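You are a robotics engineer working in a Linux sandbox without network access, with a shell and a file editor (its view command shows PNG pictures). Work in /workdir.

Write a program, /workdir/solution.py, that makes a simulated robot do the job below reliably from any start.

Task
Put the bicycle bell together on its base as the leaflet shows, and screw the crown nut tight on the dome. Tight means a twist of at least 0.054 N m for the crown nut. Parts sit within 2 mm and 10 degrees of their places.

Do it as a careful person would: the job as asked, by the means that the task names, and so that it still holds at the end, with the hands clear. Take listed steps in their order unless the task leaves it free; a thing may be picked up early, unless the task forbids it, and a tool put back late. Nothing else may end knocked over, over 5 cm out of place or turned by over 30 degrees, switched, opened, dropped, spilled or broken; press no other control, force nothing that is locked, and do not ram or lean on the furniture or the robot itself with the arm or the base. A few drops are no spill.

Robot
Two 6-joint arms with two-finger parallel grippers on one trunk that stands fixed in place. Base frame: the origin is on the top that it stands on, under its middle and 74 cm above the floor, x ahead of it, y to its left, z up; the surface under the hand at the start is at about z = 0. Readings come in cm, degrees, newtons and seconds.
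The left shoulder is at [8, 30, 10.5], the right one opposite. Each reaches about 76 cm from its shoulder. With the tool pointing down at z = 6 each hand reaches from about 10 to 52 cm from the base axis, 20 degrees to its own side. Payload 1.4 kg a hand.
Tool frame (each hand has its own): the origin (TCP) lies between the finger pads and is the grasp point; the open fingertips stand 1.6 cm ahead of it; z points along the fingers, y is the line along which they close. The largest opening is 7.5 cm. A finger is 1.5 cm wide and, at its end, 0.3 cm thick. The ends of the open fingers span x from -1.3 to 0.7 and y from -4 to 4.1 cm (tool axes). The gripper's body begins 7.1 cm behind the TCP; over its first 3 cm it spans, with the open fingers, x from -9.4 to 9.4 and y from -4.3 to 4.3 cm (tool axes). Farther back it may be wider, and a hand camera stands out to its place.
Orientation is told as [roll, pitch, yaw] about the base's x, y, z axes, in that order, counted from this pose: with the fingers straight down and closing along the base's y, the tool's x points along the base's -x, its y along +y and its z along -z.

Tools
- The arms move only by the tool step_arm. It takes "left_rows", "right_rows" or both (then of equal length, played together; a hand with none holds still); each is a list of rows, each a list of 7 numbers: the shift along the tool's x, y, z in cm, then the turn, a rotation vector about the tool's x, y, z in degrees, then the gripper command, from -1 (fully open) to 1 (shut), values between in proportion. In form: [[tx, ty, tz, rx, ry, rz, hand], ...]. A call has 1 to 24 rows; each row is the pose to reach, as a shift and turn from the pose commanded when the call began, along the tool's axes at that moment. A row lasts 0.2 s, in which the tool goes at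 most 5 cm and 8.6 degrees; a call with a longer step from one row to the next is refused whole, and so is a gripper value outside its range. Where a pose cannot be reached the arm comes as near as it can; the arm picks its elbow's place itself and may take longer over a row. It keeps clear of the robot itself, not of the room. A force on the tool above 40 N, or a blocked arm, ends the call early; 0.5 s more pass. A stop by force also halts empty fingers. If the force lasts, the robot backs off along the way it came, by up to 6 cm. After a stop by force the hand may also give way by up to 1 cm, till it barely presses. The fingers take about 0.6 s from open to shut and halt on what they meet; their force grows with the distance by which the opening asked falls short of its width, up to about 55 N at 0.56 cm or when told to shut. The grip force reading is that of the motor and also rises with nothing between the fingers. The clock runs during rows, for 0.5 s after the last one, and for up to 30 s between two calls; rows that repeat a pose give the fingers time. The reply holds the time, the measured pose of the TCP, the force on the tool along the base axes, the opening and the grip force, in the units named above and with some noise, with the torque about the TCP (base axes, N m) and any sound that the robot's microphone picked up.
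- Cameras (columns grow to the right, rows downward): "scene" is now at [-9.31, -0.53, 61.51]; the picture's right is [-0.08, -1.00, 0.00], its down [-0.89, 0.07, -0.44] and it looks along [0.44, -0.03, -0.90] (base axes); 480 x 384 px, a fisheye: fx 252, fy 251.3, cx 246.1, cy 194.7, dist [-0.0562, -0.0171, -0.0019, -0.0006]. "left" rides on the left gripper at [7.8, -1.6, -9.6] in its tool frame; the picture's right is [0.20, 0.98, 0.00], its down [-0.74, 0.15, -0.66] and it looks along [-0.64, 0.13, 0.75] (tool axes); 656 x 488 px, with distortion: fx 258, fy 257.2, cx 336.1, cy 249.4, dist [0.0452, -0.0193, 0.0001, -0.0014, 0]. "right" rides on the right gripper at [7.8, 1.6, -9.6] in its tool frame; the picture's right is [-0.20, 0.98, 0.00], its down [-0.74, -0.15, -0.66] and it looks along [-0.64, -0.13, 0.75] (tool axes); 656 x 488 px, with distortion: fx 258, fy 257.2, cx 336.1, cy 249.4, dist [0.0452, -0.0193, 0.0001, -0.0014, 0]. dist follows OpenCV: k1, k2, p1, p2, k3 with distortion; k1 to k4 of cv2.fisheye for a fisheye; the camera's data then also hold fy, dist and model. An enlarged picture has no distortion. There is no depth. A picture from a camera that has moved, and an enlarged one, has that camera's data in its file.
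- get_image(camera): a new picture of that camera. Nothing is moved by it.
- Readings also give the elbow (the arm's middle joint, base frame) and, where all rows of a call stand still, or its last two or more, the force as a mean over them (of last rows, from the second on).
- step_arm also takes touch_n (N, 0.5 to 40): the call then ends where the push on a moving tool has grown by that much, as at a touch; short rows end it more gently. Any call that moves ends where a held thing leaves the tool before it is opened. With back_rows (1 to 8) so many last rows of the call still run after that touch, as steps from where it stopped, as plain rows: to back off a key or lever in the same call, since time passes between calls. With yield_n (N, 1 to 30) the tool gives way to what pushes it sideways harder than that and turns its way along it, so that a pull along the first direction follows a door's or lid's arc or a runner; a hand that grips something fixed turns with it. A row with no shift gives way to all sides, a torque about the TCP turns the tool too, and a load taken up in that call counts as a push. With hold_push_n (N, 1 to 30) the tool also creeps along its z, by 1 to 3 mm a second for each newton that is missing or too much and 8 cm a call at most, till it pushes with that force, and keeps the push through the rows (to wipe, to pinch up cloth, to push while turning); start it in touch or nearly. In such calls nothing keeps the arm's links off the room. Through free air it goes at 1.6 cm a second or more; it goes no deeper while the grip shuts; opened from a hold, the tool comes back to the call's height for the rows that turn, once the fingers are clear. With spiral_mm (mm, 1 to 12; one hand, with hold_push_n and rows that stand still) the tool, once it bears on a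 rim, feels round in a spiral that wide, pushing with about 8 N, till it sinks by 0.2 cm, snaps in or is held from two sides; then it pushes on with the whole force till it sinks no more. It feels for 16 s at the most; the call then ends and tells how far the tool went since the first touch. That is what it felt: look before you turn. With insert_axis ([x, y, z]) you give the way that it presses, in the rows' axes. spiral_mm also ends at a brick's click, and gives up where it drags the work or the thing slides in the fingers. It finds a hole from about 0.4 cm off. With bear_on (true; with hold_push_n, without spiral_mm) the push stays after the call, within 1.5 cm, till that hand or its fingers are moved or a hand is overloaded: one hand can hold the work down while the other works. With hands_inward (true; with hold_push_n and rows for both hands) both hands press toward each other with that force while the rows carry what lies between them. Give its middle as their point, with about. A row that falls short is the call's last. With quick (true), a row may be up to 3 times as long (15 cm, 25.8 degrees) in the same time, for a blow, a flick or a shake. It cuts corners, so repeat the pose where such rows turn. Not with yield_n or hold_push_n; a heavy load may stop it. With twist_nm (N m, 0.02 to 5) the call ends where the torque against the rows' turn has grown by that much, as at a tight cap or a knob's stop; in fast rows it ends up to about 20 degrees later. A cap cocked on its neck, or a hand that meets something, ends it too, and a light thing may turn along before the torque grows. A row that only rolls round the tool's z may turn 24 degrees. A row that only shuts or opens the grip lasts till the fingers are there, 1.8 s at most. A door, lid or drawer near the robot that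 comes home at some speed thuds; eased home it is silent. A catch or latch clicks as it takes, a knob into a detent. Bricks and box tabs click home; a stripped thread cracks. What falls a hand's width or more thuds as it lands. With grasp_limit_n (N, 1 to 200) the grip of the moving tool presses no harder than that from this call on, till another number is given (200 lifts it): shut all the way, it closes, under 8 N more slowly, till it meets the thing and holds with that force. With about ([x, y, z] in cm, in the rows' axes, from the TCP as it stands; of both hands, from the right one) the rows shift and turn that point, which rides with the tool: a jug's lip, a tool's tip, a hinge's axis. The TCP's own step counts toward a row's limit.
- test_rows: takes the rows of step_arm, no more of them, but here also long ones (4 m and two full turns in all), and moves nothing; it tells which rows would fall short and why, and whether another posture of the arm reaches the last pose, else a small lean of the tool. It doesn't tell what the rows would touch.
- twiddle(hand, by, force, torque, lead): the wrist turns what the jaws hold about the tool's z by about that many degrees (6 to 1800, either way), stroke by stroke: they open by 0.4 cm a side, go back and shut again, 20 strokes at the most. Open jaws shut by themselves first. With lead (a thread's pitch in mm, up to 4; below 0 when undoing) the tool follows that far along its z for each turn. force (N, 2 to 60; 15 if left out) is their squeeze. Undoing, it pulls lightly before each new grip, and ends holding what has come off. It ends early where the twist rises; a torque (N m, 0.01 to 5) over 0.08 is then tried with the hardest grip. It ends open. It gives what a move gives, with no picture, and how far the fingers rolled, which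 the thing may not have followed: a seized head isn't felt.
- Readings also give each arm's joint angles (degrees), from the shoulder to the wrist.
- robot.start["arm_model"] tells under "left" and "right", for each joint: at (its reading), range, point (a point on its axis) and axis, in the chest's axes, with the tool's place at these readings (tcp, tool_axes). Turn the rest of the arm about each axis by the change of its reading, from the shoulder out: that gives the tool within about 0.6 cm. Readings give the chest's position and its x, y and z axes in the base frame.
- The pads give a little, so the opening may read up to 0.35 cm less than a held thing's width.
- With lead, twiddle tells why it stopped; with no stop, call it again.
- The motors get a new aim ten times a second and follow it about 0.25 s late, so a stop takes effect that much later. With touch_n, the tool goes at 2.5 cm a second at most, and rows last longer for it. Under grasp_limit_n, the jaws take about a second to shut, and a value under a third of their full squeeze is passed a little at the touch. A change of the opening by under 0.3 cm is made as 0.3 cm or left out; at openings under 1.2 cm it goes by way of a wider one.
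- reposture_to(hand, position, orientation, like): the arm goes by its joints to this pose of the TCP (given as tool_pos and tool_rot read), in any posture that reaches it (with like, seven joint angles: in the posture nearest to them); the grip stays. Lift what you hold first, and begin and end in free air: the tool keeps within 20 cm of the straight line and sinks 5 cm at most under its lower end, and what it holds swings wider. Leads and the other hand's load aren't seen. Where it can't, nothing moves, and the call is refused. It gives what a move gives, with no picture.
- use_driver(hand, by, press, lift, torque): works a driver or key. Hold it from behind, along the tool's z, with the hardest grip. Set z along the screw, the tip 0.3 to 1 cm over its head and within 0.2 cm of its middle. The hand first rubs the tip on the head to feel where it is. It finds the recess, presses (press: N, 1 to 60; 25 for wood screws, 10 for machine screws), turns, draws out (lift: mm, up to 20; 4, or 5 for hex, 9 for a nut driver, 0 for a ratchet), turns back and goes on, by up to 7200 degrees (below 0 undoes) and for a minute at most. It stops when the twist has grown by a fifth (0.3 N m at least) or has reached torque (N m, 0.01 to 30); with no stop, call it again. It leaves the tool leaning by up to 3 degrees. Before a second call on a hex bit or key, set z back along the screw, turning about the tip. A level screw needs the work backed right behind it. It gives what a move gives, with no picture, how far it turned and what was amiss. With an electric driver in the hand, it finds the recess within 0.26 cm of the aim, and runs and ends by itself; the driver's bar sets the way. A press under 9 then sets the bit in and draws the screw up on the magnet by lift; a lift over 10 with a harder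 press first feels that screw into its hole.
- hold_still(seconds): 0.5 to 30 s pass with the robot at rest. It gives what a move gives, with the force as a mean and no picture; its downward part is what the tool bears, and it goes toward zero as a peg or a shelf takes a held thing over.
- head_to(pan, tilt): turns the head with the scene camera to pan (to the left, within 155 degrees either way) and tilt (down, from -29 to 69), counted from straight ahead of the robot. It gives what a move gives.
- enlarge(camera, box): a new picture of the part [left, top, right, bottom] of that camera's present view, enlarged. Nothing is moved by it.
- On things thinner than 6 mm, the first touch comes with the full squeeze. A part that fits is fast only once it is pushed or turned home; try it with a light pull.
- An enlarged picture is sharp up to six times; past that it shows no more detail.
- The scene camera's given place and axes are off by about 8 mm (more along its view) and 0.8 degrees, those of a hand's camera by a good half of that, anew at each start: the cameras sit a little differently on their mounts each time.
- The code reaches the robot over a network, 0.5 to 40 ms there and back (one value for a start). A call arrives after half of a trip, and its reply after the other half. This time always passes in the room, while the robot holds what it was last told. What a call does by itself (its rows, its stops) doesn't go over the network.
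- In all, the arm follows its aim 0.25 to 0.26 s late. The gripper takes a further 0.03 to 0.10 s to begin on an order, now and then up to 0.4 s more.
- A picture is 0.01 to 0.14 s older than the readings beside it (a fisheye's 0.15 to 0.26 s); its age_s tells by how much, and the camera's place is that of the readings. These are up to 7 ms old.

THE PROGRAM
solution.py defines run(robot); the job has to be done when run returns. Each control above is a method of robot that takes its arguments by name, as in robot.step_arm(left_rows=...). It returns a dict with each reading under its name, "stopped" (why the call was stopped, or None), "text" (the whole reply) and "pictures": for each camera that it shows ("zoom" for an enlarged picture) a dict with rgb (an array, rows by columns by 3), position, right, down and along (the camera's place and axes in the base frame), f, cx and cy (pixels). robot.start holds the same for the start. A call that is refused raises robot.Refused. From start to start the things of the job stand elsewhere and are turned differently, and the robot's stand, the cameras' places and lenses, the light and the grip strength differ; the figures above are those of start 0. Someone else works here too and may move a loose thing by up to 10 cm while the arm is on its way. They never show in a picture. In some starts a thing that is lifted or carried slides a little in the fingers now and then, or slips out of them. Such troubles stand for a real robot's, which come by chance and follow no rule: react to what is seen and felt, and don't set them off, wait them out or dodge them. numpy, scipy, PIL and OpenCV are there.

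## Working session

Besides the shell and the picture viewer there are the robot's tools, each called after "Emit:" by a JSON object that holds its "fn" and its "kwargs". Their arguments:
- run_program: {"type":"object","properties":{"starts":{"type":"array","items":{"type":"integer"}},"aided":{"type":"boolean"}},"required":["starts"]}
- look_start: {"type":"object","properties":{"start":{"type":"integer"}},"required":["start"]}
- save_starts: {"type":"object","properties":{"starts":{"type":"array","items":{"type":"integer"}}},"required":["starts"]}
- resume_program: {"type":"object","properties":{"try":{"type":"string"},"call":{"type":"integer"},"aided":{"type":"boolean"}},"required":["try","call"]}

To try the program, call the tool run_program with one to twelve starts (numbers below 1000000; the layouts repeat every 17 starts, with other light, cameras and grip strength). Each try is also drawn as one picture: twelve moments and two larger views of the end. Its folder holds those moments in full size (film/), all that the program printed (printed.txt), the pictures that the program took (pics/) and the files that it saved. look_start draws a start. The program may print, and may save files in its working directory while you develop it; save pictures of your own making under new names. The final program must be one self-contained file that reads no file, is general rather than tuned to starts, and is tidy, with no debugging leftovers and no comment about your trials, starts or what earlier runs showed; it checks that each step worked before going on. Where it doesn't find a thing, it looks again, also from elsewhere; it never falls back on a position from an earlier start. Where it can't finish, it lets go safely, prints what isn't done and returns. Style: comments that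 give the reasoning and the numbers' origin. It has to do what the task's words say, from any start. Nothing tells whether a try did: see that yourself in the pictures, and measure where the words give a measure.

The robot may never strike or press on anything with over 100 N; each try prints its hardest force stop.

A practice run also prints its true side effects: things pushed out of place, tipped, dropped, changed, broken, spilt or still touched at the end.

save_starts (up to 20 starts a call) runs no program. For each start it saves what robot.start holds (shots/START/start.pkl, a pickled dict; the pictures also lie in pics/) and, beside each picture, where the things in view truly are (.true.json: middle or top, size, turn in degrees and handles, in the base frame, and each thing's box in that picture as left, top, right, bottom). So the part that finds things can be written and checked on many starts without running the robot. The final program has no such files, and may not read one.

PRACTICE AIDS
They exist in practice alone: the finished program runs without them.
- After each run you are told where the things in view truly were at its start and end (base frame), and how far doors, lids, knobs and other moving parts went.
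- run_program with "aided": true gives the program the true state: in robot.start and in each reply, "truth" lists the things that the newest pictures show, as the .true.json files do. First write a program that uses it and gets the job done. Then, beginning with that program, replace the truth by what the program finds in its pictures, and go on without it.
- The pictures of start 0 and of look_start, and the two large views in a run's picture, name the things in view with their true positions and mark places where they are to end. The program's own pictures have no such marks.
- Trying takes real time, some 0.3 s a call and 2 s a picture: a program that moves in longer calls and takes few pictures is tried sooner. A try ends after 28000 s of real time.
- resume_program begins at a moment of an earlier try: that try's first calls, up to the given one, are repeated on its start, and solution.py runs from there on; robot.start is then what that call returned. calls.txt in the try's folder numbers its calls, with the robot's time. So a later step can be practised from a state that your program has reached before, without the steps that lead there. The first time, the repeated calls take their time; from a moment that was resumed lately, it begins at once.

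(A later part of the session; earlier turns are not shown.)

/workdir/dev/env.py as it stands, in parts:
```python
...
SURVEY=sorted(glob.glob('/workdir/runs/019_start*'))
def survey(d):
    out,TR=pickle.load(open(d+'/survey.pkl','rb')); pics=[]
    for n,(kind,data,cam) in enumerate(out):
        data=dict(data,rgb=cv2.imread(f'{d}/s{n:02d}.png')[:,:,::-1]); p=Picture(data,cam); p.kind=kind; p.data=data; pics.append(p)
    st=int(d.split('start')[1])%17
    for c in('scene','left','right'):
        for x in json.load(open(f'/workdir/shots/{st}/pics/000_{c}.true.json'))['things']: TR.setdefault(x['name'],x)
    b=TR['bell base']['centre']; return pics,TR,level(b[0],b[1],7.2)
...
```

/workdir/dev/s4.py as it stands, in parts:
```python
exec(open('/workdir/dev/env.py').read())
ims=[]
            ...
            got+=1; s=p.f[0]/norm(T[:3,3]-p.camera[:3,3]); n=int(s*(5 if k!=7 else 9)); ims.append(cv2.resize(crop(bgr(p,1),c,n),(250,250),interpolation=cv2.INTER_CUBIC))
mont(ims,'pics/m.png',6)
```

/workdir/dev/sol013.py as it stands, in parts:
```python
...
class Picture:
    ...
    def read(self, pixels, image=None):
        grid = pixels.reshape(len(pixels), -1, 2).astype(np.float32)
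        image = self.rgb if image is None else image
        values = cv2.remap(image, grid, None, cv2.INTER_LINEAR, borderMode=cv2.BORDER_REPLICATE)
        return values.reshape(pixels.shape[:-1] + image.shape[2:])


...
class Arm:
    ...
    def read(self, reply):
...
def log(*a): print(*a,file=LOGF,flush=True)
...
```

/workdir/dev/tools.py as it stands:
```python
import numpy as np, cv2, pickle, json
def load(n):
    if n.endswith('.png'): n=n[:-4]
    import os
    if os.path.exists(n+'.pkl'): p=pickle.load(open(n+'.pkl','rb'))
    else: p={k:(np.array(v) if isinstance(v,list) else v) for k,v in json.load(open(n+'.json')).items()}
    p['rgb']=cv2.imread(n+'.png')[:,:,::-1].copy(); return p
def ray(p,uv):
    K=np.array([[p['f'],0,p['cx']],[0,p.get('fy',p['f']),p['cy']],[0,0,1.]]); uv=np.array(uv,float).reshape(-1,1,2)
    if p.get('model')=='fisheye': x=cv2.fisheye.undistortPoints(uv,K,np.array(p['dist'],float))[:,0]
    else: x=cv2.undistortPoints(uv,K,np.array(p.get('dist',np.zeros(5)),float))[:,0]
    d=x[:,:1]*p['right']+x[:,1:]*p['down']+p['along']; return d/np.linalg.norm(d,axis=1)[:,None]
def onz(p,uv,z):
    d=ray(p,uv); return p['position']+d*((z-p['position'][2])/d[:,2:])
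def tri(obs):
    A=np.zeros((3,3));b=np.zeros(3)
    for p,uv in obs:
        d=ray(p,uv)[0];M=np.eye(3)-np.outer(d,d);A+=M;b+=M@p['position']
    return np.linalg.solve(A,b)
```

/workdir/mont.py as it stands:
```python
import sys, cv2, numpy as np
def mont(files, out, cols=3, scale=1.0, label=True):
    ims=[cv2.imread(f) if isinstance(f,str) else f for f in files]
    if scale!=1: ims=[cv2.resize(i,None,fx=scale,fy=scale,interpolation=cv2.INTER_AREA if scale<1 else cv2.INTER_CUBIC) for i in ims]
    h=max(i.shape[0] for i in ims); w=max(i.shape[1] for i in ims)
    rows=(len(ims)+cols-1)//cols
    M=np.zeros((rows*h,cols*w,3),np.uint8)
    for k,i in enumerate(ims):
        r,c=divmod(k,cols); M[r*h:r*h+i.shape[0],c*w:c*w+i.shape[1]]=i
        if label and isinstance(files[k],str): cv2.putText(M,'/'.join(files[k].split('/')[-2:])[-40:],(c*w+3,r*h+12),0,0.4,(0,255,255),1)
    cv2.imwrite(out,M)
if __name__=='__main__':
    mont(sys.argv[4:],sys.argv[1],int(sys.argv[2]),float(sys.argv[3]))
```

```bash
cd /workdir && cut -c1-200 runs/013_start12/log.txt | grep -v '^#[0-9]* base' | head -90; tail -5 runs/011_start2/calls.txt | cut -c1-300; ls runs/011_start2/film
```

```text
#1 fingers left sup 0.89 n 298 [ 0.02 -0.23  0.21  0.21 -0.12  0.02]
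#2 fingers right sup 0.80 n 290 [ 0.45  0.4  -0.72 -0.23 -0.14  0.54]
PLAN thumb lever left 2.8 [ 0. -5.  0.] [ 0. -5.  0.] [-2.61  0.    0.12]
#11 part thumb lever sup 0.80 n 247 [0.01 0.04 0.08 0.09 0.24 0.01]
#12 part thumb lever sup 0.76 n 237 [-0.09 -0.02  0.01 -0.07  0.14 -0.  ]
#13 part thumb lever sup 0.77 n 208 [ 0.04  0.02  0.05 -0.11 -0.01 -0.04]
grasped 1.35 1.4 [-0.01  0.03 -0.    0.06 -0.2  -0.19]
#16 watch thumb lever sup 0.76 n 341 [ 0.07 -0.05 -0.07  0.03 -0.21  1.14]
   at [ 0.07 -0.1   3.69  0.05 -0.31  1.2 ] in hand [ 0.02  0.    0.06 -0.17 -0.03  1.22] lag [-0.   -0.06  0.06] [ 0.8 -0.3  0.8] 1.35
#19 watch thumb lever sup 0.73 n 338 [-0.02 -0.06 -0.   -0.11 -0.15 -0.17]
   at [ 0.01 -0.01  1.08 -0.09 -0.11 -0.11] in hand [ 0.01 -0.   -0.01 -0.08 -0.05 -0.13] lag [-0.03  0.03  0.02] [-0.2 -0.5 -0.3] 1.35
#22 watch thumb lever sup 0.68 n 335 [-0.01  0.04  0.02 -0.77 -0.14  0.22]
   at [-0.01 -0.    0.72 -0.76 -0.14 -0.07] in hand [-0.02 -0.01  0.03 -0.78 -0.09  0.17] lag [-0.04 -0.01  0.07] [-2.5  2.1 -1.2] 1.35
#25 watch thumb lever sup 0.76 n 315 [ 0.01 -0.01 -0.06  0.76  0.17 -0.26]
   at [ 0.03  0.   -0.    0.   -0.04 -0.23] in hand [ 0.03  0.01 -0.04  0.76  0.16 -0.19] lag [-0.04 -0.01  0.05] [ 2.1 -1.1  1. ] 1.35
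#28 watch thumb lever sup 0.81 n 423 [ 0.02  0.   -0.01 -0.12  0.06 -0.2 ]
FINAL thumb lever [ 0.02  0.   -0.01 -0.12  0.06 -0.2 ]
PLAN lever spring right 1.11 [ 6.  5. 27.] [6. 5. 9.] [0.58 0.02 0.12]
#29 part lever spring sup 0.84 n 348 [-0.2   0.04  0.02 -0.6   0.89 -0.04]
#30 part lever spring sup 0.77 n 343 [-0.02 -0.09  0.07 -0.29  0.12 -0.14]
#31 part lever spring sup 0.76 n 338 [ 0.   -0.03 -0.01  0.17 -0.11 -0.04]
grasped 0.51 0.58 [-0.05  0.   -0.12 -0.1   0.24 -0.03]
#34 watch lever spring sup 0.77 n 491 [-0.17  0.13 -0.03  3.18  1.04 -0.04]
   at [-0.26  0.16  3.42  5.03 -1.4   0.09] in hand [-0.12  0.04  0.04  3.3   1.41 -0.14] lag [-0.1   0.    0.03] [-0.5  0.1 -0.4] 0.51
#37 watch lever spring sup 0.78 n 461 [ 0.23 -0.09 -0.01  1.73 -0.13 -0.5 ]
   at [ 0.26 -0.02  0.59  1.6   0.04 -0.67] in hand [ 0.   -0.    0.    1.65  0.16 -0.28] lag [ 0.03  0.05 -0.04] [-0.9 -0.7 -0.4] 0.51
#40 watch lever spring sup 0.78 n 464 [-0.    0.04 -0.01  0.91 -0.24  0.07]
   at [-0.    0.08  0.61  0.8  -0.39  0.07] in hand [ 0.    0.   -0.    0.89 -0.17  0.03] lag [ 0.04  0.09 -0.03] [-0.8 -0.8 -0.2] 0.51
#43 watch lever spring sup 0.77 n 463 [ 0.08 -0.04 -0.02  0.03 -0.02 -0.27]
   at [ 0.04  0.01  0.64  0.22 -0.04 -0.15] in hand [ 0.   -0.   -0.    0.03  0.09 -0.17] lag [-0.08  0.01 -0.12] [ 0.  -0.5 -0.2] 0.51
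#46 watch lever spring sup 0.77 n 459 [ 0.01  0.03  0.02  0.22 -0.14 -0.07]
   at [-0.07 -0.    0.64  0.33 -0.02 -0.19] in hand [-0.    0.    0.    0.19 -0.04 -0.03] lag [-0.17 -0.1  -0.06] [-1.6 -1.3  0. ] 0.51
#49 watch lever spring sup 0.78 n 459 [-0.05  0.02 -0.01 -0.06  0.1   0.13]
   at [-0.05  0.02  0.61  0.27  0.09 -0.15] in hand [-0.   -0.   -0.   -0.06  0.1   0.09] lag [-0.16 -0.11 -0.06] [-1.9 -1.2 -0.1] 0.51
#52 watch lever spring sup 0.78 n 457 [-0.04  0.05  0.03 -0.26 -0.05  0.16]
   at [0.05 0.08 0.46 0.01 0.05 0.01] in hand [-0.    0.01  0.01 -0.23 -0.07  0.15] lag [-0.07 -0.07  0.17] [-0.4 -0.1  0.5] 0.51
#55 watch lever spring sup 0.77 n 409 [ 0.07 -0.02 -0.04 -0.2   0.01 -0.33]
   at [ 0.02  0.05  0.01 -0.29  0.21 -0.3 ] in hand [ 0.01 -0.01 -0.02 -0.2   0.   -0.34] lag [-0.1   0.02  0.04] [2.  1.7 2.3] 0.51
#58 watch lever spring sup 0.78 n 412 [-0.02  0.03 -0.    0.7  -0.07  0.08]
   at [ 0.01  0.05  0.01  0.41  0.14 -0.32] in hand [-0.01  0.    0.    0.7  -0.08  0.03] lag [-0.08  0.04 -0.03] [1.6 0.5 0.6] 0.51
#61 watch lever spring sup 0.81 n 569 [ 0.02  0.05  0.02 -0.04 -0.14  0.08]
FINAL lever spring [ 0.02  0.05  0.02 -0.04 -0.14  0.08]
PLAN double gear right 2.74 [  0.   5. -55.] [ -0.   5. -69.] [-0.02  0.    0.25]
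#62 part double gear sup 0.91 n 301 [ 0.   -0.34 -0.05  0.15  0.52 -6.86]
#63 part double gear sup 0.91 n 295 [ 0.06 -0.15  0.02 -0.1  -0.06  0.04]
#64 part double gear sup 0.91 n 294 [ 0.13  0.03  0.05  0.1   0.21 -0.16]
grasped 1.69 1.8 [ 0.01 -0.1  -0.11 -0.27  0.1  -0.02]
#67 watch double gear sup 0.81 n 418 [-0.33  0.35  0.22 -0.6   0.24 -0.21]
   at [-0.34  0.32  3.96 -0.51  0.18 -0.25] in hand [-0.06  0.09  0.23 -0.84  0.62 -0.31] lag [-0.04  0.    0.04] [-0.5 -0.4  0.1] 1.69
#70 watch double gear sup 0.74 n 323 [-0.16  0.17  0.05  0.06 -0.1   0.09]
   at [-0.14  0.16  1.15  0.31  0.1   0.27] in hand [-0.04  0.01  0.06  0.05  0.13  0.03] lag [-0.02 -0.04 -0.02] [ 0.6  0.9 -0.7] 1.69
#73 watch double gear sup 0.74 n 321 [ 0.07  0.1  -0.    0.37 -0.01 -0.04]
   at [0.02 0.11 1.   0.57 0.03 0.13] in hand [ 0.01  0.   -0.01  0.43  0.06  0.03] lag [-0.05 -0.02 -0.05] [1.  0.3 0.1] 1.69
#76 watch double gear sup 0.70 n 338 [-0.03 -0.    0.05 -0.43  0.51 -0.3 ]
   at [-0.02 -0.    1.09 -0.46  0.38 -0.52] in hand [-0.04  0.    0.06 -0.45  0.52 -0.3 ] lag [ 0.01 -0.01 -0.11] [-0.4 -0.2 -1.4] 1.69
#79 watch double gear sup 0.75 n 307 [ 0.02  0.08 -0.03  0.15 -0.5   0.11]
   at [ 0.01 -0.01  0.64 -0.21  0.01 -0.41] in hand [ 0.04 -0.   -0.05  0.15 -0.42  0.14] lag [-0.04 -0.02 -0.08] [0.  0.3 0. ] 1.69
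#82 watch double gear sup 0.74 n 301 [ 0.03  0.04 -0.   -0.3  -0.1  -0.13]
   at [-0.01 -0.01  0.38 -0.31  0.04 -0.56] in hand [ 0.   -0.   -0.01 -0.26 -0.02 -0.1 ] lag [-0.06  0.01  0.18] [1.7 0.6 5.9] 1.69
#85 watch double gear sup 0.73 n 304 [ 0.02  0.02  0.05  0.29  0.26 -0.1 ]
   at [-0.01 -0.01  0.38 -0.12  0.3  -0.65] in hand [-0.    0.    0.02  0.22  0.21 -0.05] lag [-0.09  0.02  0.39] [-0.2 -2.2  7.6] 1.69
#88 watch double gear sup 0.72 n 306 [-0.01  0.03  0.06 -0.1  -0.2   0.04]
   at [-0.01 -0.01  0.39 -0.42  0.73 -0.67] in hand [-0.   -0.   -0.   -0.17 -0.27  0.09] lag [-0.09 -0.01  0.47] [ 2.2 -2.  12.1] 1.69
#91 watch double gear sup 0.74 n 303 [ 0.02  0.01 -0.02  0.03  0.05 -0.03]
   at [-0.01 -0.01  0.39 -0.48  0.99 -0.69] in hand [ 0.    0.   -0.01  0.05  0.02 -0.03] lag [-0.1   0.01  0.54] [ 1.6 -2.6 10.4] 1.69
#94 watch double gear sup 0.74 n 439 [-0.01 -0.02  0.01 -0.22  0.53 -0.67]
FINAL double gear [-0.01 -0.02  0.01 -0.22  0.53 -0.67]
PLAN keeper link right 1.97 [0. 0. 0.] [  0.   0. -41.] [ 0.9   0.   -0.04]
#95 part keeper link sup 0.96 n 375 [-0.14  0.13  0.13 -1.98  0.03  0.01]
#96 part keeper link sup 0.80 n 375 [ 0.01 -0.1  -0.11 -2.39 -0.84  0.22]
#97 part keeper link sup 0.95 n 375 [ 0.01 -0.07  0.12  3.55  0.8  -0.18]
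grasped 0.66 0.77 [ 0.02 -0.02 -0.09 -0.12  0.06 -0.  ]
#100 watch keeper link sup 0.93 n 445 [-0.04 -0.    0.06 -2.13 -0.14 -0.25]
   at [ 0.   -0.    3.12 -2.2  -0.2  -0.02] in hand [-0.03  0.02  0.05 -2.09 -0.05 -0.27] lag [ 0.04 -0.02 -0.04] [-0.5 -1.2 -0.6] 0.66
#103 watch keeper link sup 0.92 n 426 [ 0.05  0.09 -0.04 -0.05  0.12  0.01]
   at [-0.01  0.08  0.38  0.16  0.07  0.33] in hand [-0.   -0.   -0.    0.03  0.27 -0.03] lag [-0.04 -0.02 -0.11] [ 0.2 -0.4 -0.3] 0.66
#106 watch keeper link sup 0.91 n 424 [ 0.02  0.01  0.04  0.35 -0.3   0.12]
   at [-0.01  0.05  0.52  0.62 -0.21  0.44] in hand [ 0.    0.    0.01  0.34 -0.24  0.1 ] lag [-0.01 -0.03 -0.05] [-1.3  0.1 -0.1] 0.66
#109 watch keeper link sup 0.92 n 430 [ 0.    0.   -0.03 -0.04  0.19 -0.05]
   at [-0.05 -0.    0.43  0.11  0.22  0.09] in hand [-0.   -0.   -0.   -0.    0.21 -0.05] lag [-0.05 -0.02 -0.07] [0.3 0.5 0.4] 0.66
#112 watch keeper link sup 0.93 n 432 [-0.04  0.01  0.02  0.23 -0.    0.11]
   at [-0.04 -0.02  0.46  0.24  0.23  0.1 ] in hand [-0.    0.    0.    0.19  0.    0.06] lag [-0.05 -0.1  -0.13] [-0.3  0.3  1. ] 0.66
#115 watch keeper link sup 0.92 n 419 [ 0.1   0.01 -0.    0.15 -0.08 -0.  ]
   at [ 0.1   0.1   0.55  0.2  -0.21  0.08] in hand [ 0.    0.   -0.    0.13 -0.13  0.13] lag [-0.06  0.03 -0.07] [-1.  -0.2  0.1] 0.65
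#118 watch keeper link sup 0.89 n 425 [ 0.02  0.04 -0.02  0.    0.03 -0.14]
   at [ 0.02 -0.    0.12  0.   -0.07 -0.04] in hand [ 0.   -0.   -0.   -0.    0.03 -0.13] lag [-0.04 -0.01 -0.06] [1.5 0.5 0.5] 0.65
#121 watch keeper link sup 0.95 n 514 [ 0.01 -0.01  0.01 -0.37  0.13 -0.18]
FINAL keeper link [ 0.01 -0.01  0.01 -0.37  0.13 -0.18]
PLAN rotor arm right 2.55 [ 0. -5. 22.] [ 0. -5. 90.] [0.03 0.   0.85]
#122 part rotor arm sup 0.94 n 371 [-0.1  -0.07  0.06 -0.7  -0.4  -0.56]
39 48.9 s step_arm
40 49.8 s step_arm
41 51.5 s step_arm
42 52.9 s step_arm
43 54.9 s step_arm
00_0s.png
01_6s.png
02_13s.png
03_19s.png
04_24s.png
05_32s.png
06_32s.png
07_37s.png
08_42s.png
09_48s.png
10_55s.png
11_55s.png
```

```bash
cd /workdir && cut -c1-230 runs/013_start12/log.txt | grep -v '^#[0-9]* base' | sed -n '/PLAN rotor/,$p' | grep -v '^#[0-9]* watch' | grep -v -E '^(left|right|chest|head|time)' | cut -c1-190; cat runs/018_start12/printed.txt | cut -c1-1500
```

```text
PLAN rotor arm right 2.55 [ 0. -5. 22.] [ 0. -5. 90.] [0.03 0.   0.85]
#122 part rotor arm sup 0.94 n 371 [-0.1  -0.07  0.06 -0.7  -0.4  -0.56]
#123 part rotor arm sup 0.88 n 369 [-0.11  0.05  0.02  0.09  0.01  0.15]
#124 part rotor arm sup 0.89 n 368 [-0.08  0.03  0.05  0.38  0.11  0.02]
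grasped 1.06 1.11 [ 0.02  0.01 -0.03  0.32  0.07 -0.06]
   at [-0.18  0.18  3.6   0.47  0.34  0.27] in hand [-0.02  0.01  0.05  0.33  0.25  0.02] lag [-0.23 -0.1  -0.12] [ 0.6 -0.1  0.8] 1.06
   at [ 0.03 -0.01  3.21  0.25  0.08  0.22] in hand [-0.    0.    0.01  0.03  0.04  0.01] lag [-0.08 -0.02 -0.19] [1.8 1.4 0.9] 1.06
   at [0.01 0.01 2.92 0.43 0.13 0.23] in hand [ 0.    0.01  0.    0.13 -0.03  0.  ] lag [-0.06 -0.01 -0.17] [1.1 1.8 0.6] 1.06
   at [-0.04  0.06  2.6   0.58  0.14  0.19] in hand [ 0.    0.   -0.    0.17  0.01 -0.04] lag [-0.11 -0.03 -0.18] [ 2.1  0.5 -0.4] 1.06
   at [ 0.02  0.    2.26  0.53 -0.    0.21] in hand [-0.    0.    0.    0.05 -0.01  0.07] lag [-0.08 -0.04  0.04] [ 0.3  1.6 -0.3] 1.06
   at [ 0.02 -0.    1.81  0.36  0.06  0.2 ] in hand [ 0.   -0.01 -0.01 -0.2   0.02 -0.02] lag [-0.06 -0.05 -0.12] [-0.8 -1.   0.2] 1.06
   at [0.01 0.   1.42 0.55 0.12 0.2 ] in hand [-0.    0.01  0.    0.14 -0.02 -0.  ] lag [-0.08  0.   -0.1 ] [-0.7 -1.4  0.6] 1.06
   at [-0.03  0.02  0.71  0.52  0.1   0.25] in hand [-0.   -0.    0.   -0.02 -0.    0.04] lag [-0.11 -0.05 -0.16] [ 0.9  1.2 -0.2] 1.06
   at [-0.   -0.    0.24  0.33  0.07  0.17] in hand [ 0.   -0.01 -0.   -0.16  0.02 -0.05] lag [-0.11 -0.07 -0.14] [0.8 1.1 0.1] 1.06
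FINAL rotor arm [ 0.01 -0.03  0.04 -0.42  0.02  0.16]
PLAN first striker ring left 2.8 [ 0.  0. 45.] [ 0.  0. 60.] [ 0.    0.   -0.04]
#155 part first striker ring sup 0.75 n 365 [-0.35  1.12  0.19 -0.25  0.11  2.09]
#156 part first striker ring sup 0.81 n 365 [-0.08  0.15  0.11 -0.01  0.4  -0.73]
#157 part first striker ring sup 0.84 n 363 [ 0.02  0.04 -0.02 -0.05  0.07 -0.71]
grasped 1.22 1.3 [-0.03 -0.03  0.01  0.25 -0.23  0.1 ]
   at [-0.14 -0.91  2.62 -0.24 -0.51  6.85] in hand [ 0.13  0.02 -0.07 -0.19 -0.33  6.34] lag [ 0.09 -0.02  0.11] [ 1.  -0.3 -0.2] 1.22
   at [-0.24 -0.43  0.79  0.08  0.1  -0.24] in hand [ 0.   -0.   -0.01 -0.09  0.18 -0.48] lag [0.   0.03 0.02] [ 1.4 -0.8 -0.1] 1.22
   at [-0.03 -0.15  0.73  0.48  0.18 -0.64] in hand [ 0.    0.   -0.    0.47  0.06 -0.51] lag [0.05 0.03 0.02] [-0.5  1.  -0.5] 1.22
   at [-0.12 -0.29  0.7  -0.25  0.08 -0.05] in hand [ 0.   -0.   -0.01 -0.42  0.1  -0.29] lag [-0.02 -0.02 -0.02] [-0.5  0.9  0.1] 1.22
   at [-0.07 -0.07  0.68 -0.29 -0.27 -0.2 ] in hand [-0.    0.    0.01 -0.16 -0.32 -0.16] lag [-0.02 -0.    0.09] [0.2 0.1 1. ] 1.22
   at [ 0.01 -0.01  0.63  0.2  -0.21 -0.82] in hand [-0.   -0.   -0.    0.24  0.13 -0.81] lag [0.06 0.07 0.01] [-0.1 -0.2  1. ] 1.22
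   at [ 0.01  0.02  0.29 -0.02  0.   -0.79] in hand [-0.01 -0.    0.01 -0.27  0.25  0.02] lag [ 0.02  0.04 -0.  ] [-0.8 -0.1  0.2] 1.22
   at [ 0.   -0.05  0.25  0.18 -0.02 -1.24] in hand [-0.    0.    0.01  0.35 -0.04 -0.46] lag [0.04 0.02 0.05] [0.  0.2 0.3] 1.22
FINAL first striker ring [ 0.04 -0.01 -0.01 -1.24  1.76 -0.3 ]
PLAN second striker ring right 2.96 [0. 0. 0.] [  0.   0. -60.] [ 0.    0.   -0.04]
#191 part second striker ring sup 0.83 n 366 [-0.16 -0.25  0.14 -0.61 -0.37 -9.64]
#192 part second striker ring sup 0.81 n 364 [-0.04 -0.09  0.01  0.1   0.11 -0.25]
#193 part second striker ring sup 0.82 n 363 [-0.01 -0.03  0.03  0.02  0.07 -0.41]
grasped 1.2 1.3 [ 0.02  0.01  0.02 -0.07 -0.09 -0.14]
   at [ 0.09  0.05  2.23  0.4  -0.2  -2.38] in hand [-0.01 -0.01 -0.03  0.14 -0.1  -2.32] lag [ 0.04 -0.06 -0.18] [-1.2 -0.5 -1.3] 1.2
   at [-0.02  0.07  0.74  0.09 -0.11  0.87] in hand [ 0.    0.   -0.   -0.06 -0.19  0.87] lag [ 0.06 -0.03 -0.1 ] [0.3 0.5 0.4] 1.2
   at [-0.01 -0.01  0.65 -0.1   0.02  0.53] in hand [ 0.    0.   -0.   -0.12  0.12  0.49] lag [-0.01 -0.07 -0.1 ] [0.5 0.9 0.3] 1.2
   at [-0.02  0.03  0.44  0.53 -0.04  0.57] in hand [-0.    0.    0.    0.62 -0.05  0.06] lag [-0.04 -0.03  0.03] [-0.7 -0.6  0.5] 1.2
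   at [-0.02 -0.02  0.26  0.27  0.11  0.6 ] in hand [-0.01 -0.    0.01 -0.14  0.16  0.04] lag [-0.03 -0.05 -0.02] [-0.7 -0.1  0.8] 1.2
   at [-0.02 -0.03  0.15  0.13  0.23  0.9 ] in hand [ 0.    0.   -0.   -0.02  0.13  0.35] lag [-0.03 -0.06 -0.01] [-0.6 -0.1  0.2] 1.2
FINAL second striker ring [-0.   -0.02  0.04 -0.1  -0.26  0.04]
PLAN bell dome right 2.96 [  0.   0. 118.] [  0.   0. 150.] [0.   0.   0.17]
#215 part bell dome sup 0.97 n 375 [-0.19  0.35  0.22 -0.01  0.45  7.66]
#216 part bell dome sup 0.95 n 375 [ 0.07  0.1   0.03  0.08 -0.19  0.86]
#217 part bell dome sup 0.95 n 375 [ 0.03  0.03  0.04 -0.07 -0.04  0.58]
grasped 5.69 5.8 [ 0.03  0.    0.01 -0.11 -0.09  0.55]
   at [-0.06  0.03  3.27  1.46  1.07  0.7 ] in hand [ 0.    0.01 -0.04  0.98  0.89  0.63] lag [-0.08  0.04 -0.02] [ 0.1 -0.3 -0.2] 5.69
   at [-0.04 -0.02  0.84  0.23  0.11  0.41] in hand [-0.    0.   -0.    0.12  0.11  0.43] lag [-0.54 -0.21 -0.17] [0.5 0.9 0. ] 5.69
   at [-0.05 -0.03  0.99 -0.02  0.23  0.2 ] in hand [-0.    0.    0.   -0.05  0.03  0.23] lag [-0.41 -0.1  -0.23] [-0.5  0.1 -0.1] 5.69
   at [-0.05 -0.03  0.95 -0.19  0.32  0.71] in hand [-0.   -0.    0.01  0.1   0.03  0.53] lag [-0.36 -0.07 -0.24] [0.6 0.8 0.4] 5.69
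   at [-0.15 -0.13  1.13 -0.4   0.62  0.24] in hand [-0.01  0.    0.01 -0.18  0.07  0.26] lag [0.09 0.05 0.25] [0.3 1.2 8. ] 5.69
   at [ 0.04  0.02  0.7   0.43 -0.34  0.38] in hand [ 0.01 -0.   -0.02  0.12 -0.13  0.6 ] lag [ 0.17  0.06 -0.13] [1.7 1.8 0. ] 5.69
   at [ 0.04  0.02  0.58  0.38 -0.38  0.34] in hand [-0.    0.    0.01 -0.01 -0.05 -0.02] lag [ 0.1   0.09 -0.12] [1.2 1.1 0.2] 5.69
   at [ 0.05  0.    0.25  0.17 -0.53  0.19] in hand [ 0.02 -0.02  0.01 -0.14 -0.16 -0.13] lag [0.06 0.08 0.02] [1.9 1.2 2.8] 5.69
   at [ 0.04  0.01  0.24  0.22 -0.4   0.04] in hand [-0.01  0.01  0.    0.04  0.13 -0.15] lag [0.07 0.07 0.14] [0.4 0.3 1.5] 5.69
   at [ 0.02 -0.02  0.22 -0.03 -0.58 -0.15] in hand [ 0.02 -0.01  0.   -0.13 -0.31 -0.25] lag [0.12 0.01 0.22] [-0.5 -0.9  2.8] 5.69
   at [ 0.02 -0.03  0.22 -0.33 -0.41 -0.27] in hand [-0.01  0.01  0.01  0.    0.17 -0.18] lag [0.1  0.05 0.31] [-0.6  1.1  6.5] 5.69
FINAL bell dome [ 0.03 -0.03  0.21 -0.45 -0.64 -0.1 ]
PLAN crown nut right 2.79 [ 0.  0. 53.] [  0.   0. 150.] [0.   0.   0.17]
#254 part crown nut sup 0.76 n 375 [ 0.13  0.03 -0.15 -0.02  1.45  7.33]
#255 part crown nut sup 0.76 n 375 [ 0.12  0.2  -0.01 -0.38 -1.43 -0.73]
#256 part crown nut sup 0.78 n 375 [ 0.06  0.1  -0.06 -0.16 -0.28 -0.42]
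grasped 1.3 1.42 [ 0.13  0.09 -0.08 -0.08 -0.1  -0.25]
   at [-0.38  0.16  1.47  2.97  1.17  2.8 ] in hand [-0.24 -0.03  0.27  2.65  1.04  3.28] lag [-0.09 -0.08 -0.01] [0.6 1.  0.8] 1.3
   at [-0.04  0.05  0.68  1.57  2.11 -0.02] in hand [-0.02 -0.   -0.05  1.08  1.95 -0.29] lag [-0.23 -0.25 -0.24] [ 0.8  2.  -1. ] 1.32
   at [-0.03  0.02  0.84  0.13  2.   -0.21] in hand [ 0.04 -0.   -0.   -0.08  1.77 -0.04] lag [-0.1  -0.08 -0.09] [1.2 0.3 0.7] 1.32
   at [-0.03  0.02  0.9   0.6   0.24 -0.26] in hand [-0.02  0.01  0.01  0.48  0.25 -0.38] lag [-0.03 -0.14 -0.08] [0.5 1.  0.6] 1.32
   at [-0.01  0.06  0.69  0.25  0.34 -0.38] in hand [ 0.   -0.02 -0.   -0.36  0.05 -0.1 ] lag [-0.1  -0.15  0.06] [1.4 1.4 4.9] 1.32
   at [-0.02  0.05  0.69 -0.35  0.78  0.25] in hand [-0.    0.    0.01 -0.45  0.38  0.66] lag [-0.12 -0.2   0.2 ] [0.4 0.4 6.1] 1.32
   at [-0.02  0.03  0.69 -1.2   2.3   0.07] in hand [-0.   -0.01  0.07 -0.81  1.35 -0.1 ] lag [-0.11 -0.27  0.28] [-1.4 -1.6  6.4] 1.32
   at [-0.03  0.03  0.69 -1.02  2.18 -0.46] in hand [ 0.01  0.01  0.1   0.09 -0.44 -0.51] lag [-0.1  -0.31  0.35] [ 1.1 -1.3  8.4] 1.32
   at [-0.05  0.01  0.82  0.52  0.48 -0.92] in hand [-0.11  0.01 -0.    0.22  0.54 -0.78] lag [ 0.   -0.09 -0.15] [-1.7 -1.3 -0.4] 1.32
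   at [ 0.21 -0.1   0.71 -1.3  -0.91  0.13] in hand [ 0.19 -0.09 -0.21 -1.53 -0.88  0.15] lag [-0.02 -0.19 -0.05] [ 0.3 -0.9 -0.3] 1.32
   at [-0.07  0.01  0.87 -0.28 -0.09 -0.11] in hand [ 0.   -0.   -0.01 -0.31 -0.07  0.25] lag [-0.07 -0.06 -0.05] [-0.5 -1.8 -1.3] 1.32
   at [ 0.01 -0.07  0.85  0.02 -0.22 -0.1 ] in hand [ 0.03 -0.   -0.02  0.23 -0.11 -0.04] lag [-0.05 -0.04 -0.12] [ 0.5 -0.6  0.4] 1.3
   at [ 0.02  0.03  0.83 -0.16 -0.14 -0.  ] in hand [-0.01  0.    0.01 -0.35  0.13  0.09] lag [-0.07 -0.05 -0.16] [-0.6 -1.1 -1. ] 1.3
   at [ 0.01  0.05  0.67 -0.14 -0.09 -0.09] in hand [-0.02 -0.    0.02  0.09  0.02 -0.1 ] lag [-0.17 -0.06 -0.02] [0.9 0.8 2.2] 1.3
   at [-0.08  0.09  0.77  0.21 -0.14  1.31] in hand [-0.1   0.04  0.12  0.3  -0.05  1.39] lag [-0.21 -0.1   0.1 ] [0.  1.5 6.3] 1.3
   at [-0.04  0.04  0.68  1.23  1.28  0.87] in hand [ 0.    0.04  0.11  0.94  1.29 -0.59] lag [-0.12 -0.15  0.12] [-1.3 -1.8  3.4] 1.32
   at [ 0.2  -0.04  0.45 -0.05 -0.25  0.83] in hand [ 0.25 -0.09 -0.2  -1.19 -1.63 -0.09] lag [-0.1  -0.2   0.27] [-1.2  0.1  5.7] 1.32
fingers rolled: 720.0
strokes: 5
NUT [-0.02 -0.    0.53  0.29  0.29  5.51]
fingers rolled: 720.0
strokes: 6
NUT [-0.02  0.    0.39  0.27  0.37  5.01]
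fingers rolled: 617.0
strokes: 7
NUT [-0.01  0.01  0.26  0.3   0.06 -7.88]
fingers rolled: 332.0
strokes: 6
stopped: the twist at the wrist rose to the torque asked for
NUT [-0.01  0.    0.18  0.5  -0.67 -4.85]
FINAL crown nut [-0.01 -0.01  0.19  0.13  0.01  6.2 ]
1.29 54.2
-3.8 -0.09 [146, -165, -90]  | 8.4 -0.03 [151, -154, -90]  | 20.4 -0.024 [151, -142, -90]  | 32.6 -0.022 [151, -130, -90]  | 44.4 -0.008 [151, -118, -90]  | 56.7 -0.02 [151, -106, -90]  | 68.4 -0.012 [151, -94, -90]  | 80.4 -0.014 [151, -82, -90]  | 
73.2 0.026 [151, -89, -90]  | 65.5 0.032 [151, -97, -90]  | 57.3 0.028 [151, -106, -90]  | 49.4 0.028 [151, -114, -90]  | 41.4 0.024 [151, -122, -90]  | 33.4 0.018 [151, -130, -90]  | 25.5 0.008 [150, -138, -90]  | 17.4 0.02 [149, -147, -90]  | 9.5 0.022 [149, -155, -90]  | 1.1 0.022 [148, -163, -90]  | -5.6 0.146 [148, -164, -90]  | -13.7 0.108 [148, -164, -91]  | -21.0 0.19 [147, -164, -91]  | -29.3 0.17 [147, -164, -91]  | -37.8 0.088 [146, -164, -91]  | -45.5 0.146 [146, -164, -91]  | -53.6 0.156 [145, -164, -91]  | 
```

View /workdir/runs/011_start2/film.png

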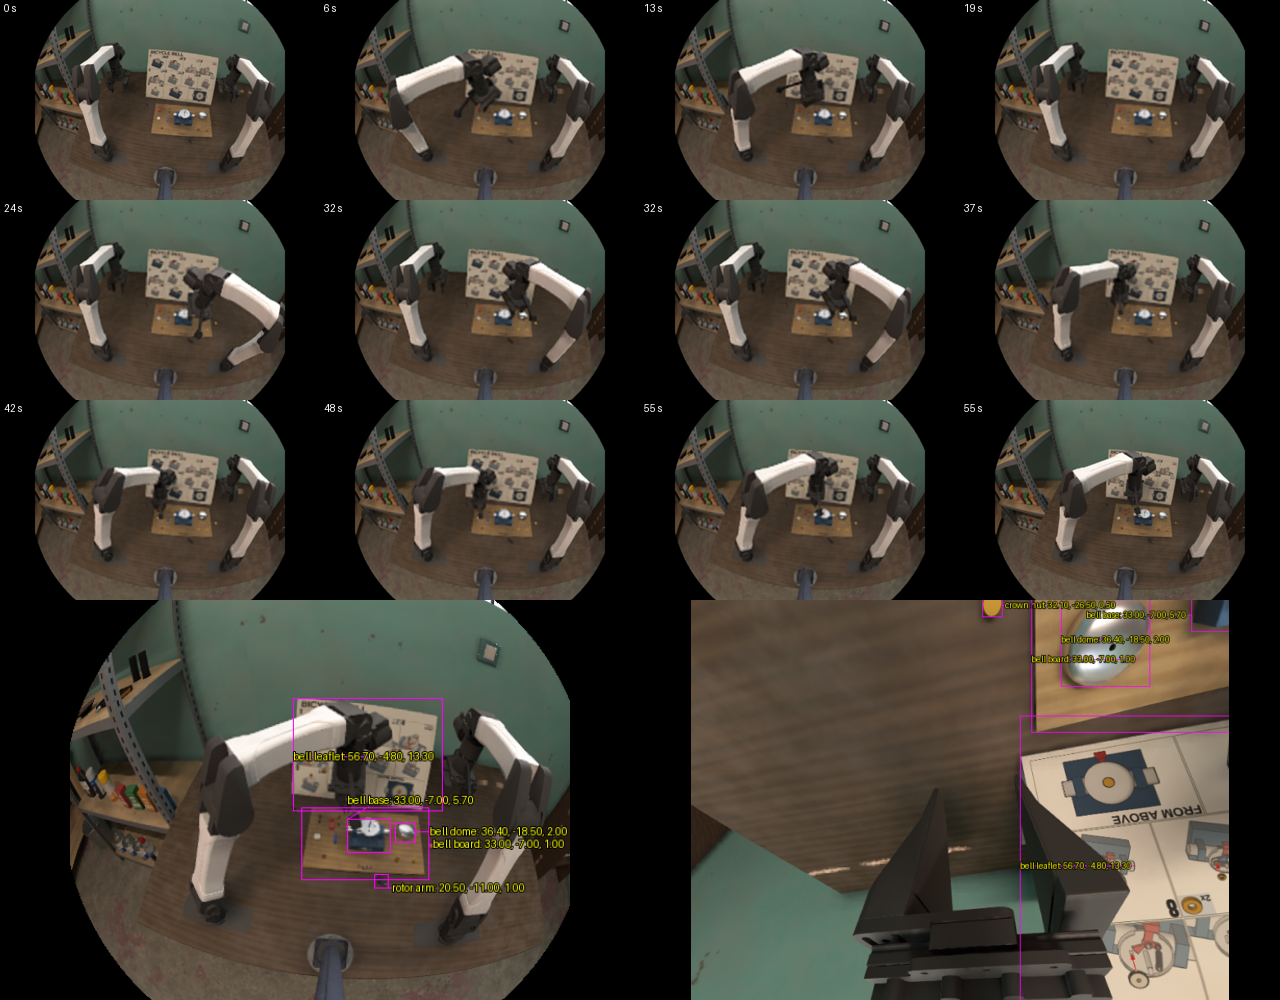

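```bash
cd /workdir && tail -12 runs/011_start2/printed.txt | cut -c1-300; cat > dev/f1.py <<'EOF'
exec(open('/workdir/dev/env.py').read())
def tints(picture):
    tones = np.log(cv2.GaussianBlur(picture.rgb, (0, 0), 1.0) + 8.0)
    light = tones.mean(2)
    small = cv2.resize(light, (60, 60), interpolation=cv2.INTER_AREA)
    around = cv2.medianBlur(np.uint8(small * 40), 21).astype(np.float32) / 40
    return np.stack([tones[..., 0] - tones[..., 1], tones[..., 2] - tones[..., 1], light - cv2.resize(around, light.shape[::-1])], -1)
COL=dict(red=((.55,-9,-9),(9,9,9)),blue=((-9,.08,-9),(-.08,9,9)),brass=((-.1,-9,-9),(.55,-.5,9)),cream=((-.05,-.25,.3),(.2,.05,9)),black=((-.1,-9,-9),(.3,9,-.2)),grey=((-.2,-.13,-9),(.15,.3,0)),chrome=((-9,-.15,0),(.12,9,9)))
rows=[]
for d,n in [(SURVEY[0],7),(SURVEY[3],8),(SURVEY[6],7),(SURVEY[8],6),(SURVEY[2],13),(SURVEY[9],19)]:
    pics,TR,W=survey(d); p=pics[n]; t=tints(p); rows.append(cv2.resize(p.rgb.astype(np.uint8)[:,:,::-1],(240,240)))
    for k,(lo,hi) in COL.items():
        m=((t>lo)&(t<hi)).all(-1); im=cv2.resize(np.uint8(m)*255,(240,240),interpolation=cv2.INTER_AREA)[:,:,None].repeat(3,2).copy(); cv2.putText(im,k,(3,12),0,.5,(0,255,255)); cv2.rectangle(im,(0,0),(239,239),(255,0,0)); rows.append(im)
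mont(rows,'pics/m.png',8); print(p.rgb.shape)
EOF
python3 dev/f1.py
```

```text
  File "<frozen runpy>", line 88, in _run_code
  File "solution.py", line 1191, in run
    held=J.take(p,pl); insert(J,p,pl,held)
                       ~~~~~~^^^^^^^^^^^^^
  File "solution.py", line 1149, in insert
    J.travel(arm,within_reach(arm,shifted(seat,top*UP)@inv(held)),(part,held)); J.stand_by(J.other(arm))
    ~~~~~~~~^^^^^^^^^^^^^^^^^^^^^^^^^^^^^^^^^^^^^^^^^^^^^^^^^^^^^^^^^^^^^^^^^^
  File "solution.py", line 1013, in travel
    raise Trouble(f"the {arm.side} hand was stopped on its way")
<run_path>.Trouble: the left hand was stopped on its way
(489, 656, 3)
```

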